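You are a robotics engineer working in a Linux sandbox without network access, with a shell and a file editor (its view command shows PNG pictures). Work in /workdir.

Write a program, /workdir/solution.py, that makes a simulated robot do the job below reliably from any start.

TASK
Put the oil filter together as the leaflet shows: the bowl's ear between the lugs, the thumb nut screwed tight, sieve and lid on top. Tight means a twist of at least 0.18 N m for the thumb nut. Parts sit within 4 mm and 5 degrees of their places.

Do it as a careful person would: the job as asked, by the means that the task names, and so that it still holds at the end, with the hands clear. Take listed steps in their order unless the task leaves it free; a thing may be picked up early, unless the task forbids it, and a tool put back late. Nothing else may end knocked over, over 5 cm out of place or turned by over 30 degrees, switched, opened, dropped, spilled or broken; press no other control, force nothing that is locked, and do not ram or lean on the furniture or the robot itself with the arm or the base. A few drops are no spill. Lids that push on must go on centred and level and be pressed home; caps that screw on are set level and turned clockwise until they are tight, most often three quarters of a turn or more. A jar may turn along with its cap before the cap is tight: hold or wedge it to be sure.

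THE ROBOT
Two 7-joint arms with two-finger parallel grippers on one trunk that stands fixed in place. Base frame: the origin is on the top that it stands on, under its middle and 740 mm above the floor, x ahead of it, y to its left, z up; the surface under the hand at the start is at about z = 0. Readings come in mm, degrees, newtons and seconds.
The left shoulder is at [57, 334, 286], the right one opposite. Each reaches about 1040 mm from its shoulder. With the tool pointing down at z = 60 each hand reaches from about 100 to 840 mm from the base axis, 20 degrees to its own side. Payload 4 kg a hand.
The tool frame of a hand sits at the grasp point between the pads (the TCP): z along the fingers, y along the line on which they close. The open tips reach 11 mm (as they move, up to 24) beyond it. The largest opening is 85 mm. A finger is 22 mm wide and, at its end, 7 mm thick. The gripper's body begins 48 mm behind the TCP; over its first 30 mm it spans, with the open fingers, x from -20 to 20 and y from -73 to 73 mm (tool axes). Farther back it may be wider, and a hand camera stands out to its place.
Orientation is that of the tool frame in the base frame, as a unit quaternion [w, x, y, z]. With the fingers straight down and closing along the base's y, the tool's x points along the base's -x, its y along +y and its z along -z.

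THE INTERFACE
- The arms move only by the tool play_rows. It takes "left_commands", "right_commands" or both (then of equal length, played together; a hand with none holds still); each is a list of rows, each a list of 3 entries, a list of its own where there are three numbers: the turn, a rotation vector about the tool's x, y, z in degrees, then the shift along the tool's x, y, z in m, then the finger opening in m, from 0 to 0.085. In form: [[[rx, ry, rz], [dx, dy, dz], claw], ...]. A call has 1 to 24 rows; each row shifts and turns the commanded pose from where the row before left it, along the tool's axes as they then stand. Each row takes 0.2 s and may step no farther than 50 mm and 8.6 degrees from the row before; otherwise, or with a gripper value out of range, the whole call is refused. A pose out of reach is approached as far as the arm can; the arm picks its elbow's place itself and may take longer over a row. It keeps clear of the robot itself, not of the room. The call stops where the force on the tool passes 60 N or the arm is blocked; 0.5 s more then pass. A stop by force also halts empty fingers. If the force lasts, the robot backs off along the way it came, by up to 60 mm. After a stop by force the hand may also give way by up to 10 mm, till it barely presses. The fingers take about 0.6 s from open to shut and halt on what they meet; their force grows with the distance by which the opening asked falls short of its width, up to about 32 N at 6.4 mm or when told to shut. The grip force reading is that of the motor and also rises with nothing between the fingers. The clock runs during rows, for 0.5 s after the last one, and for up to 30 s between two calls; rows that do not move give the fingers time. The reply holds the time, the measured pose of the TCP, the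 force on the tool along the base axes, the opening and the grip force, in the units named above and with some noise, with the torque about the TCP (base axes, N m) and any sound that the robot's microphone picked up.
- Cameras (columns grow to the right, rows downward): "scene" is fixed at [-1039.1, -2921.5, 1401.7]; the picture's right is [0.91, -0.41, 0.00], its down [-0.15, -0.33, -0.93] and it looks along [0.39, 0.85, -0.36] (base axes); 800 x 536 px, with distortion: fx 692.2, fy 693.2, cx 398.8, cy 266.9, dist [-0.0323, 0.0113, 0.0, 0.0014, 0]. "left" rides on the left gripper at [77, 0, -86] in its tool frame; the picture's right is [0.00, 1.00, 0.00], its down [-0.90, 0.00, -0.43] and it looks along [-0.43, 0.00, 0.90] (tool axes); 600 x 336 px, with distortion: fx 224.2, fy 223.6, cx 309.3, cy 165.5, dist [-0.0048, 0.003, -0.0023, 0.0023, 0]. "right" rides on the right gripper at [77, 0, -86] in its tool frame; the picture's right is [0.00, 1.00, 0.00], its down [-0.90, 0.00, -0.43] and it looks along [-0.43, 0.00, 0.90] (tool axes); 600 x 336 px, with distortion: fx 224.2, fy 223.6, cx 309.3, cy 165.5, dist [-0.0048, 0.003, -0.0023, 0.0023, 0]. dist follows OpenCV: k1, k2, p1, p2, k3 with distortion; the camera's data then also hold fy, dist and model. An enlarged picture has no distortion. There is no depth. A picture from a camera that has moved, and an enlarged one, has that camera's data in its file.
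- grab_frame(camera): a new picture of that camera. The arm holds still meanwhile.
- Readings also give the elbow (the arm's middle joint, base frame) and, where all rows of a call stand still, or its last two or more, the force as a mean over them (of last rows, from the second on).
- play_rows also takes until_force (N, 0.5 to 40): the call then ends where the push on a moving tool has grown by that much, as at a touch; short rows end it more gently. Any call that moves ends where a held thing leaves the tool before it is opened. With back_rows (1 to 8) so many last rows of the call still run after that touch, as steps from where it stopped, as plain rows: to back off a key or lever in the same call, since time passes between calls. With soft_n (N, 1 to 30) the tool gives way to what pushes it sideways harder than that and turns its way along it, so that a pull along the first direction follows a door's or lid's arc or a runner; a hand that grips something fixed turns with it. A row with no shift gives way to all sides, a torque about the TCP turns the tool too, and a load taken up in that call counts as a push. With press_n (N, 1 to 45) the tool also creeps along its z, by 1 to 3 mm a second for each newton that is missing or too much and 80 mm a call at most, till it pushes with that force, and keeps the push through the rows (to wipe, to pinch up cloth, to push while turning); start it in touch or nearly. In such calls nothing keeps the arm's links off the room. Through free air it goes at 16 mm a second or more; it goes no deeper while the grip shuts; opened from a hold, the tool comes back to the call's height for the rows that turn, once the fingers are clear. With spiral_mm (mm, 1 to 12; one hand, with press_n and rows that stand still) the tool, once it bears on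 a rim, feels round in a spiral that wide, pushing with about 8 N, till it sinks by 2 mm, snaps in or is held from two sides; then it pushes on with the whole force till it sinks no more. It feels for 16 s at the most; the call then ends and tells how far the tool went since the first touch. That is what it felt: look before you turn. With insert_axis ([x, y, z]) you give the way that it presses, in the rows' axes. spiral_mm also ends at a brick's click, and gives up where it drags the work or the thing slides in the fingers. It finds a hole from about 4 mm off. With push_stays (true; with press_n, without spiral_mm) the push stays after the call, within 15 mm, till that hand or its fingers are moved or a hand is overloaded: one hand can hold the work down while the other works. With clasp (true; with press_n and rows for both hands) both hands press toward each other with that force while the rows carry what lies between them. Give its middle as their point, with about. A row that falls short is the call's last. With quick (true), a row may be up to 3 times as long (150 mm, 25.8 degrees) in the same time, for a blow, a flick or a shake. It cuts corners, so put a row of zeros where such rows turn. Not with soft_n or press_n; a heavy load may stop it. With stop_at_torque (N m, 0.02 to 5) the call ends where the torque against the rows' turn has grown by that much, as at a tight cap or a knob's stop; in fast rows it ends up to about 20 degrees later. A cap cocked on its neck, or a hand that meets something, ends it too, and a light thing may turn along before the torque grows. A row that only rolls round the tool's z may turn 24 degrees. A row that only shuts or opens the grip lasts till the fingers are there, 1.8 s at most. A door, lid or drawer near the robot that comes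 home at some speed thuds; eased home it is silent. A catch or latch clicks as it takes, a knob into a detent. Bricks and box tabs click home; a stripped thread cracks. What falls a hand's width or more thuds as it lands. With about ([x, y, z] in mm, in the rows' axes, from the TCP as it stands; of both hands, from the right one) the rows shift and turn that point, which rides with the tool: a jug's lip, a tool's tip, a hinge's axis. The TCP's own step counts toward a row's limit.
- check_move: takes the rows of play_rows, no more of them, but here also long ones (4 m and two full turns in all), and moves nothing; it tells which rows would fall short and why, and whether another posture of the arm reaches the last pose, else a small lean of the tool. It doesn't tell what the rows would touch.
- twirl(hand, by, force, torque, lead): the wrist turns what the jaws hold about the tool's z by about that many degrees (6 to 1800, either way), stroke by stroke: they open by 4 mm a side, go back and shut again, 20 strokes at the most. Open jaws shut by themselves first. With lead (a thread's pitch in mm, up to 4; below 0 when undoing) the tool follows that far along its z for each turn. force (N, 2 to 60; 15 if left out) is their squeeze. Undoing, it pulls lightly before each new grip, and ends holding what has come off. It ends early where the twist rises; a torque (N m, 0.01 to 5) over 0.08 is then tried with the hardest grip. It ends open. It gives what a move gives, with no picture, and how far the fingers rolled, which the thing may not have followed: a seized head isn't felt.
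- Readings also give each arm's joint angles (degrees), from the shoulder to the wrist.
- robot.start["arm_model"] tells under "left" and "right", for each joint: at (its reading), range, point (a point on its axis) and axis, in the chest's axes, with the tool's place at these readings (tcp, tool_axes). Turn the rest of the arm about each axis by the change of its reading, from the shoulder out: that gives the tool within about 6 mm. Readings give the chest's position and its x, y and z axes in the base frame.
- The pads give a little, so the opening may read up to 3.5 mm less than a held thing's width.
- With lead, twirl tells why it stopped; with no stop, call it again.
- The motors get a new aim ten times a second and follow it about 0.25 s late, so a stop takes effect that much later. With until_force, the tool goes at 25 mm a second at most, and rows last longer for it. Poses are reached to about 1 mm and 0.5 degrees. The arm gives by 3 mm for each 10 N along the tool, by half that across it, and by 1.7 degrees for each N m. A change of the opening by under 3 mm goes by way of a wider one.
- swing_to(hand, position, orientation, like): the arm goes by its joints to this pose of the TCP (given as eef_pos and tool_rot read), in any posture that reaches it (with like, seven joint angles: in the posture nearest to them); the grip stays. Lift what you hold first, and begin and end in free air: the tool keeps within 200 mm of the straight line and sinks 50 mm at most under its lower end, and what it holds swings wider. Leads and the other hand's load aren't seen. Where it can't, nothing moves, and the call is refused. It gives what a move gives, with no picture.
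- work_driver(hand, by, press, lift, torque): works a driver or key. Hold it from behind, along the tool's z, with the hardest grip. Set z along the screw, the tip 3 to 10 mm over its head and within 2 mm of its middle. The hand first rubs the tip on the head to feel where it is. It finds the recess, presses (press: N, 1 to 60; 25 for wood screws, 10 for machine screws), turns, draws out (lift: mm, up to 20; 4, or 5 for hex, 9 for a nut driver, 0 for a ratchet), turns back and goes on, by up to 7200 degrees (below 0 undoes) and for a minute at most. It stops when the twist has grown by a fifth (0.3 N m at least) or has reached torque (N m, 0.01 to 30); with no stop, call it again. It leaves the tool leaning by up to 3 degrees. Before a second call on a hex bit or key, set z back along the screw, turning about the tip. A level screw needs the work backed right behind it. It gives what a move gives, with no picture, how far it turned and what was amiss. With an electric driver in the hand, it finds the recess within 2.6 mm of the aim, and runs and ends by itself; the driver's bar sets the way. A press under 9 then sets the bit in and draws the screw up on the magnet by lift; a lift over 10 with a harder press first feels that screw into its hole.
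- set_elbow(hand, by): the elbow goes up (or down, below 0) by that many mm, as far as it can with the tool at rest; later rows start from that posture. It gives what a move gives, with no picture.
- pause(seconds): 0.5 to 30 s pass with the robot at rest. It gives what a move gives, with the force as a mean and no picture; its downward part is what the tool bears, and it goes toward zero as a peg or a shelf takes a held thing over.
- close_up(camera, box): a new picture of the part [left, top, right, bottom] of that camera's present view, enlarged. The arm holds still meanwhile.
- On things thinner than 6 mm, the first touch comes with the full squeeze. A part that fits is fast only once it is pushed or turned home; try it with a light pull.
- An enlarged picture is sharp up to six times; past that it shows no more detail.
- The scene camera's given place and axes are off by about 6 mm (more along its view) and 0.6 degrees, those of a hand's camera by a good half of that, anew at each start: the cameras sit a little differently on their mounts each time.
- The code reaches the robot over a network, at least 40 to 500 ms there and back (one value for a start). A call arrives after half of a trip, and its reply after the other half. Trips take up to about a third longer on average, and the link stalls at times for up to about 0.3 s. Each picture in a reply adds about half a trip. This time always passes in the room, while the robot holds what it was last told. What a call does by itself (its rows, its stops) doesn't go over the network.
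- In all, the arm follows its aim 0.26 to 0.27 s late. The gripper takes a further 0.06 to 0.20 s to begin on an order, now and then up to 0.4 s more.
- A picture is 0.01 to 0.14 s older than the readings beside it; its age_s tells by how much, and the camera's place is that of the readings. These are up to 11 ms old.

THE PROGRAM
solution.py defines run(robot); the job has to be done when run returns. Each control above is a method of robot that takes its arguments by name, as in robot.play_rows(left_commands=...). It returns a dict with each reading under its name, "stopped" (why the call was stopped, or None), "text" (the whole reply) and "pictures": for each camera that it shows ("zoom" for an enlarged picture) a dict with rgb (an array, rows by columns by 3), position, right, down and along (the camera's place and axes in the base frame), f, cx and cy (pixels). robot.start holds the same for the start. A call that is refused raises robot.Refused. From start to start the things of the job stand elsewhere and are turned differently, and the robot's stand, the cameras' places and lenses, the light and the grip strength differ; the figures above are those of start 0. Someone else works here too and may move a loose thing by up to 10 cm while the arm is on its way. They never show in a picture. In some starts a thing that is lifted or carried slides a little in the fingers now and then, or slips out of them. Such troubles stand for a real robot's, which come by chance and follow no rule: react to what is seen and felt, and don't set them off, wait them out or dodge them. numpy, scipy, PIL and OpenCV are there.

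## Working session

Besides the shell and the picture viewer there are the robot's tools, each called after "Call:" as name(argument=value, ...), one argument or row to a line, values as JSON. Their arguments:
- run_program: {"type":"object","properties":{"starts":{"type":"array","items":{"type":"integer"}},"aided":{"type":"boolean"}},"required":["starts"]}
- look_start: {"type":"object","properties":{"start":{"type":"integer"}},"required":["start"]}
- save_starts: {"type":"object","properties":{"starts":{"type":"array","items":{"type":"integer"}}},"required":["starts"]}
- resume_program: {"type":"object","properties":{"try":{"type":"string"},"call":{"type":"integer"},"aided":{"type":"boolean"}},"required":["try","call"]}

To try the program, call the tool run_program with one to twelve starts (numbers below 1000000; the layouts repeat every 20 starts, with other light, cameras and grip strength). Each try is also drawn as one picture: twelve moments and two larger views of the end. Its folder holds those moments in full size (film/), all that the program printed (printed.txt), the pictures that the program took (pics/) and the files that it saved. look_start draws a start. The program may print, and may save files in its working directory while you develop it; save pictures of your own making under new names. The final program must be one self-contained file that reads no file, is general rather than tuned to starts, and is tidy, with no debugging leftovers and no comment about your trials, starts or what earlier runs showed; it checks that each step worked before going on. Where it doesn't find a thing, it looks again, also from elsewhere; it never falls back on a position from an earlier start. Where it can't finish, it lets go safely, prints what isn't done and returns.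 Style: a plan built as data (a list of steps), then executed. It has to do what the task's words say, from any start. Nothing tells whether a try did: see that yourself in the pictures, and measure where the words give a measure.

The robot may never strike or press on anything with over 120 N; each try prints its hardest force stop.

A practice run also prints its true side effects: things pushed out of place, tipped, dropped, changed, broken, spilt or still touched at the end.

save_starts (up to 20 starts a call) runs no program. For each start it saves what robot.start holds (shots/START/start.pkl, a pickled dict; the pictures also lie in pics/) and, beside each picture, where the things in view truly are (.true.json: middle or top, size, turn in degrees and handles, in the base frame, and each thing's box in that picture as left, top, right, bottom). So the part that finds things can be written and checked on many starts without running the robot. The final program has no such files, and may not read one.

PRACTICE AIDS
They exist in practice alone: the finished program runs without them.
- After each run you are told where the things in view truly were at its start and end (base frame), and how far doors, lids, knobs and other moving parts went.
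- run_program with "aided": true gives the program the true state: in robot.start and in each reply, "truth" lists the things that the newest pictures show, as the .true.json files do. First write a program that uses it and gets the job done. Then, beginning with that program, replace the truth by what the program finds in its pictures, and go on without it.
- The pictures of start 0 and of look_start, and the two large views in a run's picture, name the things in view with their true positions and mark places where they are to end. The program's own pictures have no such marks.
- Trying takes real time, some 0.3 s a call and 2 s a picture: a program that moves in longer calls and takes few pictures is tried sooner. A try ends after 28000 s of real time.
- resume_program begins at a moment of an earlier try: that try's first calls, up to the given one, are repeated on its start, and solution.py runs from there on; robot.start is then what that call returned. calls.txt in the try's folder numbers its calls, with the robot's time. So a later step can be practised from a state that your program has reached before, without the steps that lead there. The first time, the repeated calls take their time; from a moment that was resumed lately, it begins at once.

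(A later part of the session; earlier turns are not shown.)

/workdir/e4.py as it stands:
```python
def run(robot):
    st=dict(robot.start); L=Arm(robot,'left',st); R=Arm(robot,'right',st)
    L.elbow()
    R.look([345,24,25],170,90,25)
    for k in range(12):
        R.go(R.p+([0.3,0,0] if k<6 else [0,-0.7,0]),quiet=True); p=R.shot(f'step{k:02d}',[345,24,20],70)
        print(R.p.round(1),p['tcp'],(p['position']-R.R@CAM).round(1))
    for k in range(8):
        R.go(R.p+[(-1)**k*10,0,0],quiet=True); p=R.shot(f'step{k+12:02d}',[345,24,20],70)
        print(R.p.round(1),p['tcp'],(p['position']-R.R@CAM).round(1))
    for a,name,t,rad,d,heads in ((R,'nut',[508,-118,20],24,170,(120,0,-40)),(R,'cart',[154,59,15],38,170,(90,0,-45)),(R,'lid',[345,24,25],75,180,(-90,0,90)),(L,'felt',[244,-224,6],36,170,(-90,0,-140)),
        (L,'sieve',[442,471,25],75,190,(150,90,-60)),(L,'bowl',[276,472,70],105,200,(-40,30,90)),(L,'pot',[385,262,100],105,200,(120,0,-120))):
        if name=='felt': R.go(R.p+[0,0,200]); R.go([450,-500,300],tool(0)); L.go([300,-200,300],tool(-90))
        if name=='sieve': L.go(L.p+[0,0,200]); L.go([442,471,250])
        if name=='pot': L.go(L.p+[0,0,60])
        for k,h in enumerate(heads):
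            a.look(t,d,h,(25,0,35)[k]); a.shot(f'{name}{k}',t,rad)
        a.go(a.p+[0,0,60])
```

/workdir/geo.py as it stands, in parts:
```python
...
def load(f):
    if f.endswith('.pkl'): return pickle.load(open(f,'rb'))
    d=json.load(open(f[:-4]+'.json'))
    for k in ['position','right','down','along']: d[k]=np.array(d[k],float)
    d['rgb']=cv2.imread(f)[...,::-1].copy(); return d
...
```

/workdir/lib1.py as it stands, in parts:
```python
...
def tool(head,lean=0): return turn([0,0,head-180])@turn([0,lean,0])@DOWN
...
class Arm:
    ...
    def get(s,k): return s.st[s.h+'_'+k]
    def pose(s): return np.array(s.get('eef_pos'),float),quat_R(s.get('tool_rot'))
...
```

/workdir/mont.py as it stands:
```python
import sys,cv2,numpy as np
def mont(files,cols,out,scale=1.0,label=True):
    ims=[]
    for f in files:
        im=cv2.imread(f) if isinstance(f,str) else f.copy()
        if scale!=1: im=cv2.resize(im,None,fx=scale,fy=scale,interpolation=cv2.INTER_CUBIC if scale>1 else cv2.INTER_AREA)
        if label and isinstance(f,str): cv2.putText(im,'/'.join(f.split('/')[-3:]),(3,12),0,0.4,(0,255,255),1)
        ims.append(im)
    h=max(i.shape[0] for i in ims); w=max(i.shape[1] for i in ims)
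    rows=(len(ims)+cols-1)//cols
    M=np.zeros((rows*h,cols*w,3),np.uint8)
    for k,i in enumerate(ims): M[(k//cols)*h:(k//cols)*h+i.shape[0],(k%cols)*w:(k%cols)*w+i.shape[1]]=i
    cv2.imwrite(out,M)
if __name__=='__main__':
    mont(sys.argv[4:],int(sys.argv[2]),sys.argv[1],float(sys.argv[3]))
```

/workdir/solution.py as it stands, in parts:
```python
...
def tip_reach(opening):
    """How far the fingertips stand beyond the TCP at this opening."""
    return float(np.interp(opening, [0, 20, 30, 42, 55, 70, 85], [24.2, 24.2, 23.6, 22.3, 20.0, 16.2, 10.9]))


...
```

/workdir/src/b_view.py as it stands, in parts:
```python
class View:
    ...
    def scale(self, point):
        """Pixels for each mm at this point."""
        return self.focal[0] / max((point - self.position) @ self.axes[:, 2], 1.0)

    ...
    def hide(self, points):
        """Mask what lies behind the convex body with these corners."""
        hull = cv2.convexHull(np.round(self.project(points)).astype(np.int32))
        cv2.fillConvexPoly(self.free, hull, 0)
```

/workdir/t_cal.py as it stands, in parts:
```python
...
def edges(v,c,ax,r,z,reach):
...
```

View /workdir/v/a.png

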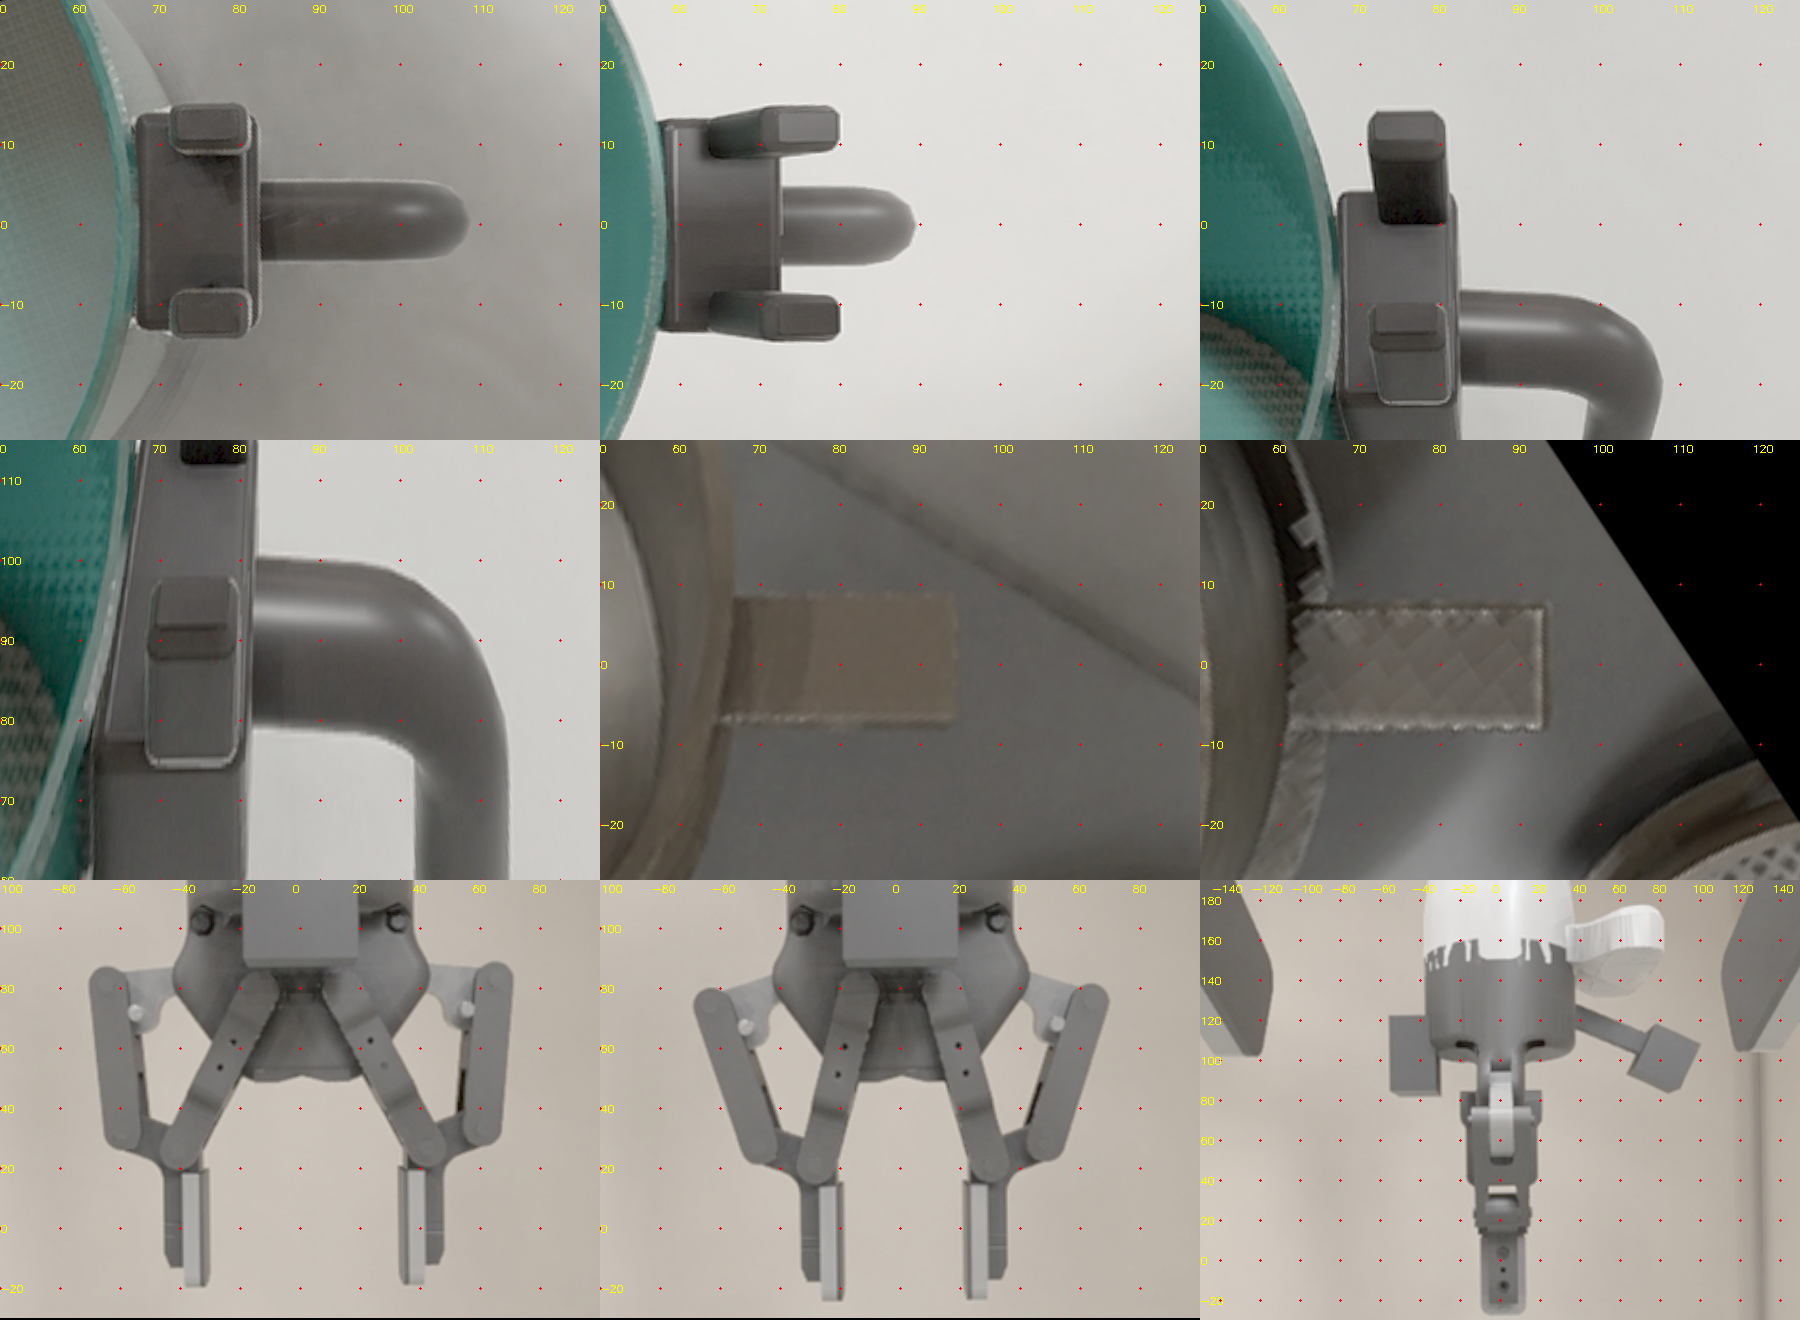

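View /workdir/v/b.png

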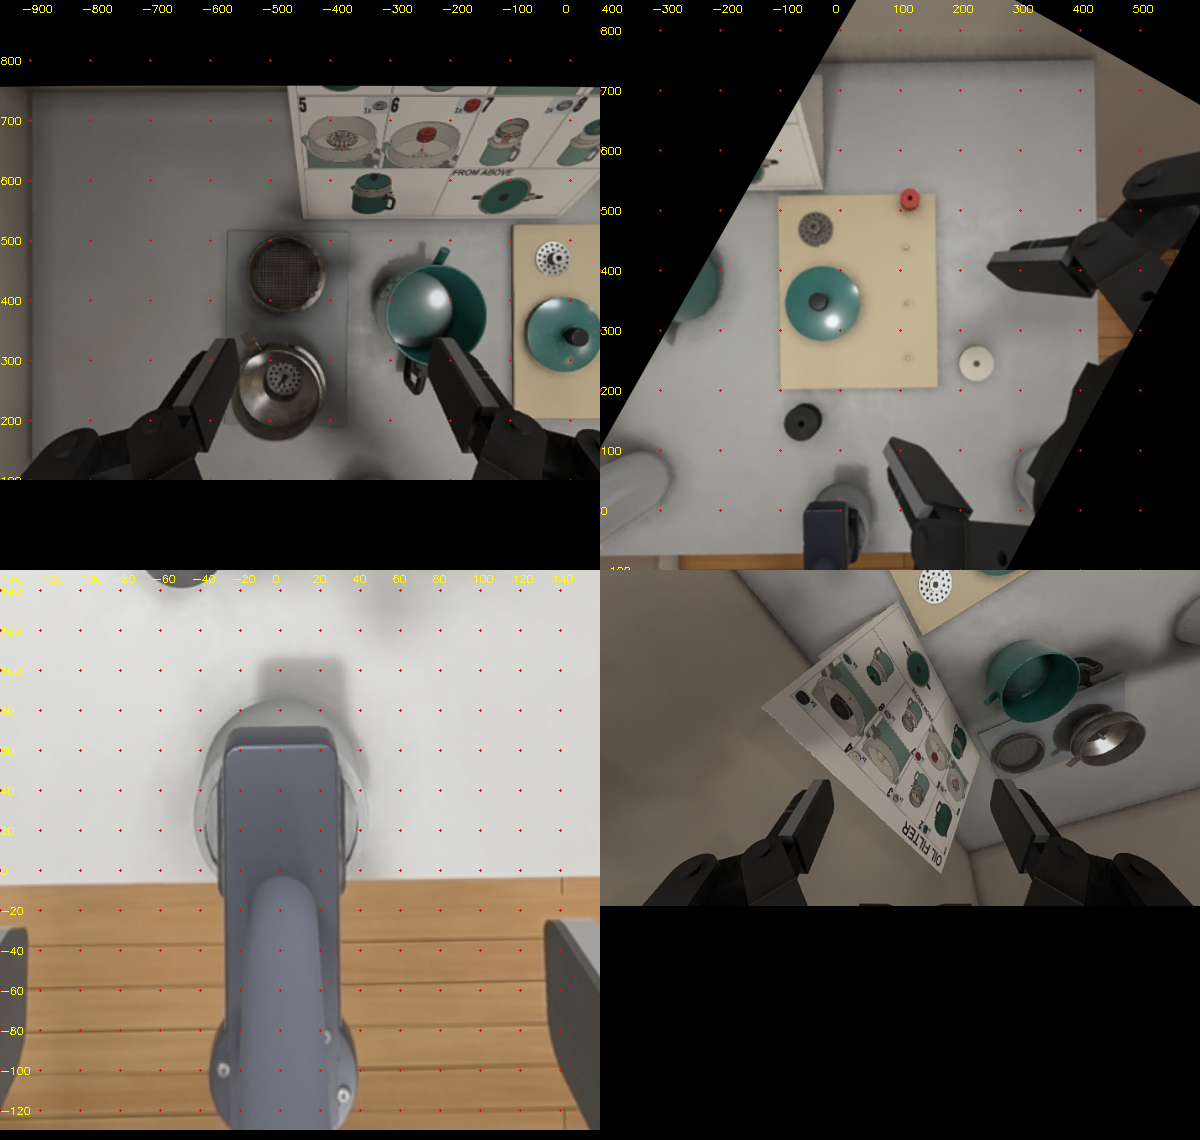

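```bash
cd /workdir; cat > src/a_base.py <<'E'
"""Assemble the oil filter as its leaflet shows.

Lengths are in mm, angles in degrees, forces in N, all in the base frame.
A part's own frame has its origin in the middle of its underside, z along its
axis and x toward its ear or handle.
"""
from dataclasses import dataclass

import cv2
import numpy as np
from scipy.optimize import least_squares
from scipy.spatial.transform import Rotation

# ------------------------------------------------------------------ geometry

UP = np.array([0.0, 0.0, 1.0])


def turn(vector):
    """Rotation matrix of a rotation vector."""
    return cv2.Rodrigues(np.radians(np.asarray(vector, float)))[0]


def turn_vector(matrix):
    return Rotation.from_matrix(matrix).as_rotvec(degrees=True)


def unit(vector):
    return np.asarray(vector, float) / max(np.linalg.norm(vector), 1e-12)


def angle_between(a, b):
    return np.degrees(np.arctan2(np.linalg.norm(np.cross(a, b)), np.dot(a, b)))


def angle_about(axis, a, b):
    return np.degrees(np.arctan2(np.dot(axis, np.cross(a, b)), np.dot(a, b)))


def align(a, b):
    """The shortest rotation that takes direction a to direction b."""
    return turn(unit(np.cross(a, b)) * angle_between(a, b))


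def level(degrees):
    """The horizontal direction with this bearing."""
    return np.array([np.cos(np.radians(degrees)), np.sin(np.radians(degrees)), 0.0])


def bearing(vector):
    return np.degrees(np.arctan2(vector[1], vector[0]))


def wrap(degrees):
    return (degrees + 180.0) % 360.0 - 180.0


def gap(a, b):
    """Horizontal distance."""
    return float(np.hypot(a[0] - b[0], a[1] - b[1]))


class Pose:
    def __init__(self, at, axes=None):
        self.at = np.array(at, float)
        self.axes = np.eye(3) if axes is None else axes

    def __matmul__(self, other):
        return Pose(self.place(other.at), self.axes @ other.axes)

    def place(self, points):
        return np.asarray(points, float) @ self.axes.T + self.at

    def local(self, points):
        return (np.asarray(points, float) - self.at) @ self.axes

    def inverse(self):
        return Pose(-self.at @ self.axes, self.axes.T)

    def shifted(self, shift):
        return Pose(self.at + shift, self.axes)

    def raised(self, height):
        return self.shifted(UP * height)

    def spun(self, degrees):
        return Pose(self.at, self.axes @ turn([0, 0, degrees]))

    @property
    def axis(self):
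        return self.axes[:, 2]

    @property
    def tilt(self):
        return angle_between(self.axis, UP)

    @property
    def spin(self):
        return bearing(self.axes[:, 0])


def hanging(heading, lean=0.0):
    """Tool axes: fingers down, camera toward `heading`, the tips leant toward the camera's side."""
    return turn([0, 0, heading]) @ np.diag([1.0, -1.0, -1.0]) @ turn([0, lean, 0])


E
cat > src/b_parts.py <<'E'
# --------------------------------------------------------------------- parts

def ring(radius, z, gate=(0, 0, 0), flutes=0.0):
    """Edge samples of a circle: point, tangent and gate.

    A gate (side, radius, z) hides a sample unless its line of sight passes
    inside (side -1) or outside (side 1) that circle.
    """
    count = 72 if flutes else int(np.clip(2 * radius, 24, 96))
    angle = np.linspace(0, 2 * np.pi, count, endpoint=False)
    reach = radius + flutes * np.cos(12 * angle)
    points = np.stack([reach * np.cos(angle), reach * np.sin(angle), np.full(count, z)], 1)
    along = np.roll(points, -1, 0) - np.roll(points, 1, 0)
    return np.hstack([points, along / np.linalg.norm(along, axis=1)[:, None], np.tile(gate, (count, 1))])


def lines(gate, *segments):
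    """Edge samples of straight segments and of their mirror images in y."""
    rows = []
    for start, end in np.array(segments, float):
        count = int(np.linalg.norm(end - start)) + 1
        for mirror in ([1, 1, 1], [1, -1, 1]):
            rows.append(np.hstack([np.linspace(start, end, count) * mirror,
                                   np.tile(unit(end - start) * mirror, (count, 1)), np.tile(gate, (count, 1))]))
    return np.vstack(rows)


@dataclass(frozen=True, eq=False)
class Part:
    name: str
    radius: float
    height: float
    edges: tuple             # rings that show from above, the most telling first
    grip_width: float = 0.0  # what the fingers close on
    grip_z: float = 0.0      # height of the fingertips over the underside
    grip_radius: float = 0.0  # above 0: held by its wall, this far from the axis
    marker: object = None    # edges of the ear or handle, which tell how it is turned


POT = Part("oil pot", 66, 100, (ring(66, 100), ring(63, 100)),
           marker=lines((1, 64, 100), [(72, 14.5, 111), (80, 14.5, 111)], [(72, 8.9, 111), (80, 8.9, 111)],
                        [(84, 5.5, 90), (103, 5.5, 90)]))
BOWL = Part("strainer bowl", 66, 82,
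            (ring(59, 82), ring(61.9, 82), ring(59, 47.5, (-1, 58, 82)), ring(30, 30, (-1, 58, 82))),
            grip_width=3, grip_z=64, grip_radius=60.5,
            marker=lines((1, 63, 82), [(68, 8, 57), (93, 8, 57)], [(94, 1, 57), (94, 7, 57)]))
FELT = Part("felt disc", 28.4, 8, (ring(28.4, 7.6), ring(5.25, 8.2)), grip_width=57, grip_z=1.5)
CARTRIDGE = Part("charcoal cartridge", 27.5, 22, (ring(27.5, 21.8), ring(5.25, 22.2), ring(27.5, 0.8, (1, 28.5, 22))),
                 grip_width=55, grip_z=9)
PLATE = Part("pressure plate", 28.3, 13, (ring(28.3, 1.6, (1, 11, 13)), ring(4.75, 12.7), ring(9.8, 12.7)),
             grip_width=20, grip_z=3.5)
NUT = Part("thumb nut", 16, 18, (ring(15.25, 18.2, flutes=0.72), ring(4.25, 18.2)), grip_width=31, grip_z=4)
SIEVE = Part("crumb sieve", 63.5, 26, (ring(55.5, 26), ring(58, 26), ring(63.5, 14.3, (1, 59, 26))),
             grip_width=3, grip_z=15.5, grip_radius=56.5)
LID = Part("oil pot lid", 60, 37, (ring(60.1, 9.7, (1, 15, 36)), ring(13.4, 35.8)), grip_width=27, grip_z=24)


E
cat > src/c_view.py <<'E'
# -------------------------------------------------------------------- vision

CAMERA_ON_TOOL = Pose([77, 0, -86], turn([0, -25.5, 0]) @ turn([0, 0, 90]))


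def tip_reach(opening):
    """How far the fingertips stand beyond the TCP at this opening."""
    return float(np.interp(opening, [0, 20, 30, 42, 55, 70, 85], [24.2, 24.2, 23.6, 22.3, 20.0, 16.2, 10.9]))


def box_corners(xs, ys, zs):
    return np.array([(x, y, z) for x in xs for y in ys for z in zs], float)


class View:
    """A hand camera's picture. `mount` (shift and turn) corrects the camera's given pose."""

    def __init__(self, picture, mount, opening):
        self.rgb = np.ascontiguousarray(picture["rgb"], np.uint8)
        self.lab = cv2.cvtColor(self.rgb.astype(np.float32) / 255, cv2.COLOR_RGB2Lab)
        self.smooth = cv2.GaussianBlur(self.lab, (0, 0), 0.7)
        self.focal = np.array([picture["f"], picture.get("fy", picture["f"])], float)
        self.centre = np.array([picture["cx"], picture["cy"]], float)
        self.dist = np.array(picture.get("dist", np.zeros(5)), float)
        axes = np.array([picture[name] for name in ("right", "down", "along")], float).T
        self.given = Pose(picture["position"], Rotation.from_matrix(axes).as_matrix())
        self.tool = self.given @ CAMERA_ON_TOOL.inverse()
        self.remount(mount)
        self.free = np.zeros(self.rgb.shape[:2], np.uint8)
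        self.free[3:-3, 3:-3] = 1
        self.hide_fingers(opening)
        self.layers = {}

    def remount(self, mount):
        self.camera = self.given @ Pose(mount[:3], turn(mount[3:]))

    def project(self, points):
        local = self.camera.local(points)
        depth = np.maximum(local[..., 2], 1.0)
        x, y = np.clip(local[..., 0] / depth, -4, 4), np.clip(local[..., 1] / depth, -4, 4)
        if self.dist.any():
            k1, k2, p1, p2, k3 = self.dist
            r2 = np.minimum(x * x + y * y, 4.0)
            gain = 1 + r2 * (k1 + r2 * (k2 + r2 * k3))
            x, y = (x * gain + 2 * p1 * x * y + p2 * (r2 + 2 * x * x),
                    y * gain + 2 * p2 * x * y + p1 * (r2 + 2 * y * y))
        return np.stack([x, y], -1) * self.focal + self.centre

    def scale(self, point):
        """Pixels for each mm at this point."""
        return self.focal[0] / max(self.camera.local(point)[2], 20.0)

    @staticmethod
    def read(image, pixels):
        pixels = np.asarray(pixels, np.float32)
        grid = pixels if pixels.ndim == 3 else pixels.reshape(1, -1, 2)
        return cv2.remap(image, grid, None, cv2.INTER_LINEAR).reshape(pixels.shape[:-1] + image.shape[2:])

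    def sees(self, pixels):
        return self.read(self.free, pixels) > 0

    def hide(self, points):
        """Mask what lies behind the convex body with these corners."""
        cv2.fillConvexPoly(self.free, cv2.convexHull(np.round(self.project(points)).astype(np.int32)), 0)

    def hide_fingers(self, opening):
        tip, half = tip_reach(opening), opening / 2
        for side in (-1, 1):
            for x, ys, zs in ((12, (half - 1, half + 9), (tip + 1, tip - 39)),
                              (9, (half, half + 16), (tip - 4, tip - 42)),
                              (16, (half, half + 36), (tip - 39, tip - 56))):
                self.hide(self.tool.place(box_corners((-x, x), side * np.array(ys), zs)))
            links = np.vstack([box_corners((-20, 20), (side * (half + 1), side * (half + 36)), [tip - 46]),
                               box_corners((-20, 20), (side * 5, side * 75), [-75])])
            self.hide(self.tool.place(links))
        self.hide(self.tool.place(box_corners((-21, 21), (-24, 24), (-47, -75))))

    def directions(self, blur):
        """Edge strength (0 to 1) times the cosine and sine of twice the edge's direction."""
        if not self.layers:
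            self.layers[0] = edge_directions(self.smooth, 0.8) * self.free[..., None]
        if blur not in self.layers:
            self.layers[blur] = cv2.GaussianBlur(self.layers[0], (0, 0), blur)
        return self.layers[blur]


def edge_directions(lab, faint):
    gx = cv2.Scharr(lab, cv2.CV_32F, 1, 0) / 32
    gy = cv2.Scharr(lab, cv2.CV_32F, 0, 1) / 32
    power = cv2.dilate((gx * gx + gy * gy).sum(2), np.ones((3, 3), np.uint8)) + faint ** 2
    return np.dstack([(gx * gx - gy * gy).sum(2) / power, (2 * gx * gy).sum(2) / power])


def unhidden(view, edges, pose):
    """Which edge samples the part itself leaves in sight."""
    eye = pose.local(view.camera.at)
    points, side, radius, z = edges[:, :3], edges[:, 6], edges[:, 7], edges[:, 8]
    share = (z - points[:, 2]) / np.maximum(eye[2] - points[:, 2], 1.0)
    crossing = points[:, :2] + share[:, None] * (eye[:2] - points[:, :2])
    return side * (np.linalg.norm(crossing, axis=1) - radius) >= 0


def edge_scores(view, edges, at, axes, blur):
    """How well each of many poses lays the edges on the picture's edges."""
    points = at[:, None] + edges[:, :3] @ axes.transpose(0, 2, 1)
    pixels = view.project(points)
    along = view.project(points + edges[:, 3:6] @ axes.transpose(0, 2, 1)) - pixels
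    dx, dy = along[..., 0], along[..., 1]
    found = view.read(view.directions(blur), pixels)
    return ((found[..., 0] * (dy * dy - dx * dx) - found[..., 1] * 2 * dx * dy) / (dx * dx + dy * dy + 1e-9)).mean(1)


def trace(view, edges, pose, reach):
    """The picture's nearest edge, within `reach` pixels, for each sample in sight."""
    pixels = view.project(pose.place(edges[:, :3]))
    along = view.project(pose.place(edges[:, :3] + edges[:, 3:6])) - pixels
    along /= np.linalg.norm(along, axis=1)[:, None] + 1e-9
    normal = along[:, ::-1] * [-1, 1]
    steps = np.arange(-reach - 0.75, reach + 0.76, 0.25)
    line = pixels[:, None] + steps[None, :, None] * normal[:, None]
    profile = sum(view.read(view.smooth, line + k * along[:, None]) for k in (-1.5, 0, 1.5)) / 3
    slope = np.linalg.norm(profile[:, 4:] - profile[:, :-4], axis=2)
    offsets = steps[3:-3]
    peak = (slope[:, 1:-1] >= slope[:, :-2]) & (slope[:, 1:-1] > slope[:, 2:])
    best = np.argmax(peak * np.sqrt(slope[:, 1:-1]) * (1 - 0.6 * (offsets / (reach + 0.1)) ** 2), 1)
    row = np.arange(len(edges))
    before, top, after = slope[row, best], slope[row, best + 1], slope[row, best + 2]
    offset = offsets[best] + 0.125 * np.clip((after - before) / np.maximum(2 * top - before - after, 1e-6), -1, 1)
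    in_sight = view.sees(pixels) & unhidden(view, edges, pose)
    return pixels + offset[:, None] * normal, normal, in_sight, in_sight & peak[row, best] & (top > 1.0)


@dataclass
class Fit:
    pose: Pose
    support: float  # share of the edges in sight that the picture confirms
    seen: float     # share of the edges in sight


def fit_edges(view, edges, guess, spread, frame=np.eye(3)):
    """Fit a part's pose. `spread` holds the doubt in the guess: three shifts and three turns in `frame`."""
    spread = np.array(spread, float)
    free = spread > 0
    pivot = guess.place([0, 0, edges[:, 2].max()])
    scale = view.scale(pivot)

    def posed(changes):
        full = np.zeros((len(changes), 6))
        full[:, free] = changes * spread[free]
        spins = Rotation.from_rotvec(full[:, 3:] @ frame.T, degrees=True).as_matrix()
        return pivot + full[:, :3] @ frame.T + spins @ (guess.at - pivot), spins @ guess.axes

    def pose_of(change):
        at, axes = posed(change[None])
        return Pose(at[0], axes[0])

    # A random search that narrows down on the best poses, on ever sharper edges.
    random = np.random.default_rng(0)
    sparse = edges[unhidden(view, edges, guess)][::1 + len(edges) // 200]
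    if len(sparse) < 8:
        return Fit(guess, 0.0, 0.0)
    changes = random.normal(size=(3000, free.sum()))
    for blur in (1.5, 1.2, 0.9, 0.7, 0.5, 0.4, 0.3, 0.3, 0.2, 0.2):
        scores = edge_scores(view, sparse, *posed(changes), max(round(blur * scale * 2) / 2, 0.5))
        best = changes[np.argsort(-scores * (1 - 0.01 * (changes ** 2).sum(1)))[:40]]
        parents = best[random.integers(40, size=(3, 700))]
        changes = np.vstack([best, parents[0] + 0.5 * (parents[1] - parents[2])
                             + random.normal(size=parents[0].shape) * 0.03])
    change = best[0]

    # Least squares on the traced edge points.
    for reach in (1.2, 0.8, 0.6):
        found, normal, in_sight, hit = trace(view, edges, pose_of(change), max(reach * scale, 1.5))

        def misses(change):
            return ((view.project(pose_of(change).place(edges[:, :3])) - found) * normal).sum(1)

        change = least_squares(lambda c: np.r_[misses(c)[hit], 0.3 * c], change, loss="cauchy",
                               f_scale=max(0.15 * scale, 0.35), diff_step=None, max_nfev=15).x
    confirmed = hit & (np.abs(misses(change)) < max(0.35 * scale, 0.7))
    return Fit(pose_of(change), confirmed.sum() / max(in_sight.sum(), 1), in_sight.mean())


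def fit_part(view, part, guess, spread, frame=np.eye(3)):
    return fit_edges(view, np.vstack(part.edges), guess, spread, frame)


def fit_spin(view, part, pose, within=180.0):
    """Turn the pose about its axis till the ear or handle lies on the picture's."""
    spins = np.arange(-within, within, 0.2)
    poses = [pose.spun(spin) for spin in spins]
    scores = edge_scores(view, part.marker, np.array([p.at for p in poses]), np.array([p.axes for p in poses]),
                         max(round(view.scale(pose.at) * 0.8) / 2, 0.5))
    best = poses[int(np.argmax(scores))]
    return fit_edges(view, part.marker, best, [0, 0, 0, 0, 0, 0.3], best.axes)


E
cat > dev.py <<'E'
import pickle,time,glob,sys,json
for f in ('a_base','b_parts','c_view'): exec(open(f'/workdir/src/{f}.py').read())
from mont import mont
MR=np.array([-0.02,0.35,-4.22,0.16,-0.19,-0.84]); ML=np.array([-1.2,-2.13,0.76,0.21,0.04,0.17])
def V(f,m,w=85):
    p=pickle.load(open('runs/'+f+'.pkl','rb')); return View(p,m,p.get('width',w))
def draw(v,edges,pose,im=None,col=(0,255,0)):
    if im is None:
        im=v.rgb[...,::-1].copy(); cs,_=cv2.findContours(v.free,cv2.RETR_LIST,cv2.CHAIN_APPROX_SIMPLE); cv2.drawContours(im,cs,-1,(255,0,0),1)
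    px=v.project(pose.place(edges[:,:3])); ok=unhidden(v,edges,pose)&v.sees(px)
    for u,w in px[ok]: im[int(round(w)),int(round(u))]=col
    return im
def show(f): return f'{f.pose.at.round(2)} tilt {f.pose.tilt:.1f} spin {f.pose.spin:.2f} sup {f.support:.2f} seen {f.seen:.2f}'
E
cat > t_fit.py <<'E'
exec(open('dev.py').read())
sets={FELT:([V(f'006_start0/felt{k}',ML) for k in range(3)]+[V('002_start0/felt',MR)],[244,-224,0]),
CARTRIDGE:([V(f'006_start0/cart{k}',MR) for k in range(3)]+[V('002_start0/cart',MR)],[154,59,0]),
PLATE:([V('002_start0/plate',MR),V('004_start0/cal3_z',MR),V('002_start0/pot_z',ML)],[467,36,8]),
NUT:([V(f'006_start0/nut{k}',MR) for k in range(3)]+[V('002_start0/nut',MR)],[508.5,-118,8]),
LID:([V(f'006_start0/lid{k}',MR) for k in range(3)],[345.6,23.8,8]),
SIEVE:([V(f'006_start0/sieve{k}',ML) for k in range(3)]+[V('002_start0/sieve_z',ML)],[443.5,470,8]),
BOWL:([V(f'006_start0/bowl{k}',ML) for k in range(3)]+[V('002_start0/bowl_z',ML),V('002_start0/bowl_s',ML),V('003_start0/bowl_pre',ML,30)],[276.5,472.5,8]),
POT:([V(f'004_start0/cal{k}_z',ML) for k in range(6,12)]+[V('002_start0/pot_z',ML)],[385,262,0])}
ims=[]
for part,(Vs,c) in sets.items():
    for k,v in enumerate(Vs):
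        t=time.time(); f=fit_part(v,part,Pose(np.array(c)+[5,-4,3]),[6,6,4,8,8,10 if part is NUT else 0]); s=show(f)
        im=draw(v,np.vstack(part.edges),f.pose)
        if part.marker is not None: g=fit_spin(v,part,f.pose); s+=f' | {g.pose.spin:.2f} {g.support:.2f} {g.seen:.2f}'; draw(v,part.marker,g.pose,im)
        print(part.name,k,s,round(time.time()-t,2))
        if k==0 or (part is BOWL and k==5): ims.append(im)
mont(ims,3,'v/a.png')
E
python3 t_fit.py
```

```text
felt disc 0 [ 244.09 -227.45    5.55] tilt 4.2 spin 0.06 sup 0.70 seen 1.00 0.54
felt disc 1 [ 244.68 -223.76    0.3 ] tilt 0.3 spin 0.00 sup 1.00 seen 1.00 0.36
felt disc 2 [ 239.18 -227.12    5.74] tilt 7.3 spin 0.09 sup 0.71 seen 1.00 0.33
felt disc 3 [ 244.62 -224.09    1.02] tilt 0.8 spin -0.00 sup 0.99 seen 1.00 0.34
charcoal cartridge 0 [154.93  58.89  -0.25] tilt 1.8 spin 0.01 sup 0.83 seen 0.75 0.47
charcoal cartridge 1 [1.5466e+02 5.7600e+01 4.0000e-02] tilt 3.4 spin 0.00 sup 0.97 seen 0.59 0.35
charcoal cartridge 2 [154.28  58.86  -0.28] tilt 0.4 spin -0.00 sup 0.91 seen 0.78 0.38
charcoal cartridge 3 [154.47  58.92  -0.39] tilt 0.3 spin -0.00 sup 0.85 seen 0.75 0.31
pressure plate 0 [468.38  36.21   8.  ] tilt 0.5 spin -0.00 sup 0.95 seen 1.00 0.36
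pressure plate 1 [467.46  37.44   8.35] tilt 1.1 spin -0.00 sup 0.79 seen 0.95 0.35
pressure plate 2 [470.29  31.76   1.93] tilt 0.8 spin 0.00 sup 0.97 seen 0.88 0.3
thumb nut 0 [ 508.61 -117.52    8.74] tilt 0.4 spin 5.46 sup 0.96 seen 1.00 0.27
thumb nut 1 [ 508.23 -118.17    8.92] tilt 0.4 spin 5.53 sup 0.99 seen 1.00 0.36
thumb nut 2 [ 508.89 -118.69    8.69] tilt 0.4 spin 5.38 sup 0.93 seen 1.00 0.34
thumb nut 3 [ 508.22 -118.13    8.83] tilt 0.5 spin 5.38 sup 0.95 seen 1.00 0.34
oil pot lid 0 [345.39  23.71   8.17] tilt 0.3 spin 0.00 sup 0.94 seen 1.00 0.46
oil pot lid 1 [345.42  23.83   7.96] tilt 0.5 spin 0.00 sup 0.92 seen 1.00 0.38
oil pot lid 2 [345.66  24.06   8.09] tilt 0.5 spin -0.00 sup 0.85 seen 1.00 0.36
crumb sieve 0 [443.6  469.84   6.61] tilt 0.1 spin -0.00 sup 0.71 seen 0.84 0.37
crumb sieve 1 [445.68 469.76   7.56] tilt 18.1 spin 0.40 sup 0.52 seen 0.85 0.44
crumb sieve 2 [442.15 471.19   6.88] tilt 0.0 spin -0.00 sup 0.81 seen 0.84 0.33
crumb sieve 3 [447.58 475.22   5.67] tilt 23.7 spin 0.83 sup 0.40 seen 0.85 0.49
strainer bowl 0 [276.99 473.18   8.07] tilt 0.1 spin -0.00 sup 0.95 seen 0.91 | 31.78 0.80 0.98 0.67
strainer bowl 1 [276.87 473.44   8.04] tilt 0.2 spin -0.00 sup 0.86 seen 0.98 | 31.30 0.70 1.00 0.69
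strainer bowl 2 [276.85 473.33   8.48] tilt 0.2 spin 0.00 sup 0.86 seen 0.88 | 30.80 0.77 1.00 0.63
strainer bowl 3 [277.04 473.43   8.01] tilt 0.1 spin 0.00 sup 0.90 seen 1.00 | 31.01 0.84 0.97 0.83
strainer bowl 4 [276.91 473.19   7.95] tilt 0.1 spin 0.00 sup 0.88 seen 0.81 | -36.89 0.27 1.00 0.59
strainer bowl 5 [276.93 472.98   7.98] tilt 0.2 spin -0.00 sup 0.92 seen 0.65 | -67.40 0.00 0.00 0.63
oil pot 0 [374.99 255.59   1.47] tilt 9.4 spin -0.34 sup 0.52 seen 1.00 | 43.15 0.00 1.00 0.85
oil pot 1 [384.21 259.85   1.54] tilt 1.2 spin -0.00 sup 0.62 seen 1.00 | 169.60 0.46 1.00 0.74
oil pot 2 [384.98 262.84  -0.7 ] tilt 0.2 spin -0.00 sup 0.57 seen 1.00 | 168.94 0.49 1.00 0.76
oil pot 3 [385.29 262.99   1.17] tilt 0.5 spin -0.00 sup 0.59 seen 1.00 | 168.53 0.42 1.00 0.81
oil pot 4 [385.14 262.31  -1.08] tilt 0.1 spin 0.00 sup 0.62 seen 1.00 | 169.60 0.59 0.76 0.76
oil pot 5 [385.16 262.62  -1.23] tilt 0.2 spin 0.00 sup 0.67 seen 1.00 | 169.49 0.50 0.47 0.72
oil pot 6 [ 3.8677e+02  2.6028e+02 -2.1000e-01] tilt 1.9 spin 0.01 sup 0.68 seen 1.00 | 169.35 0.83 1.00 0.72
```

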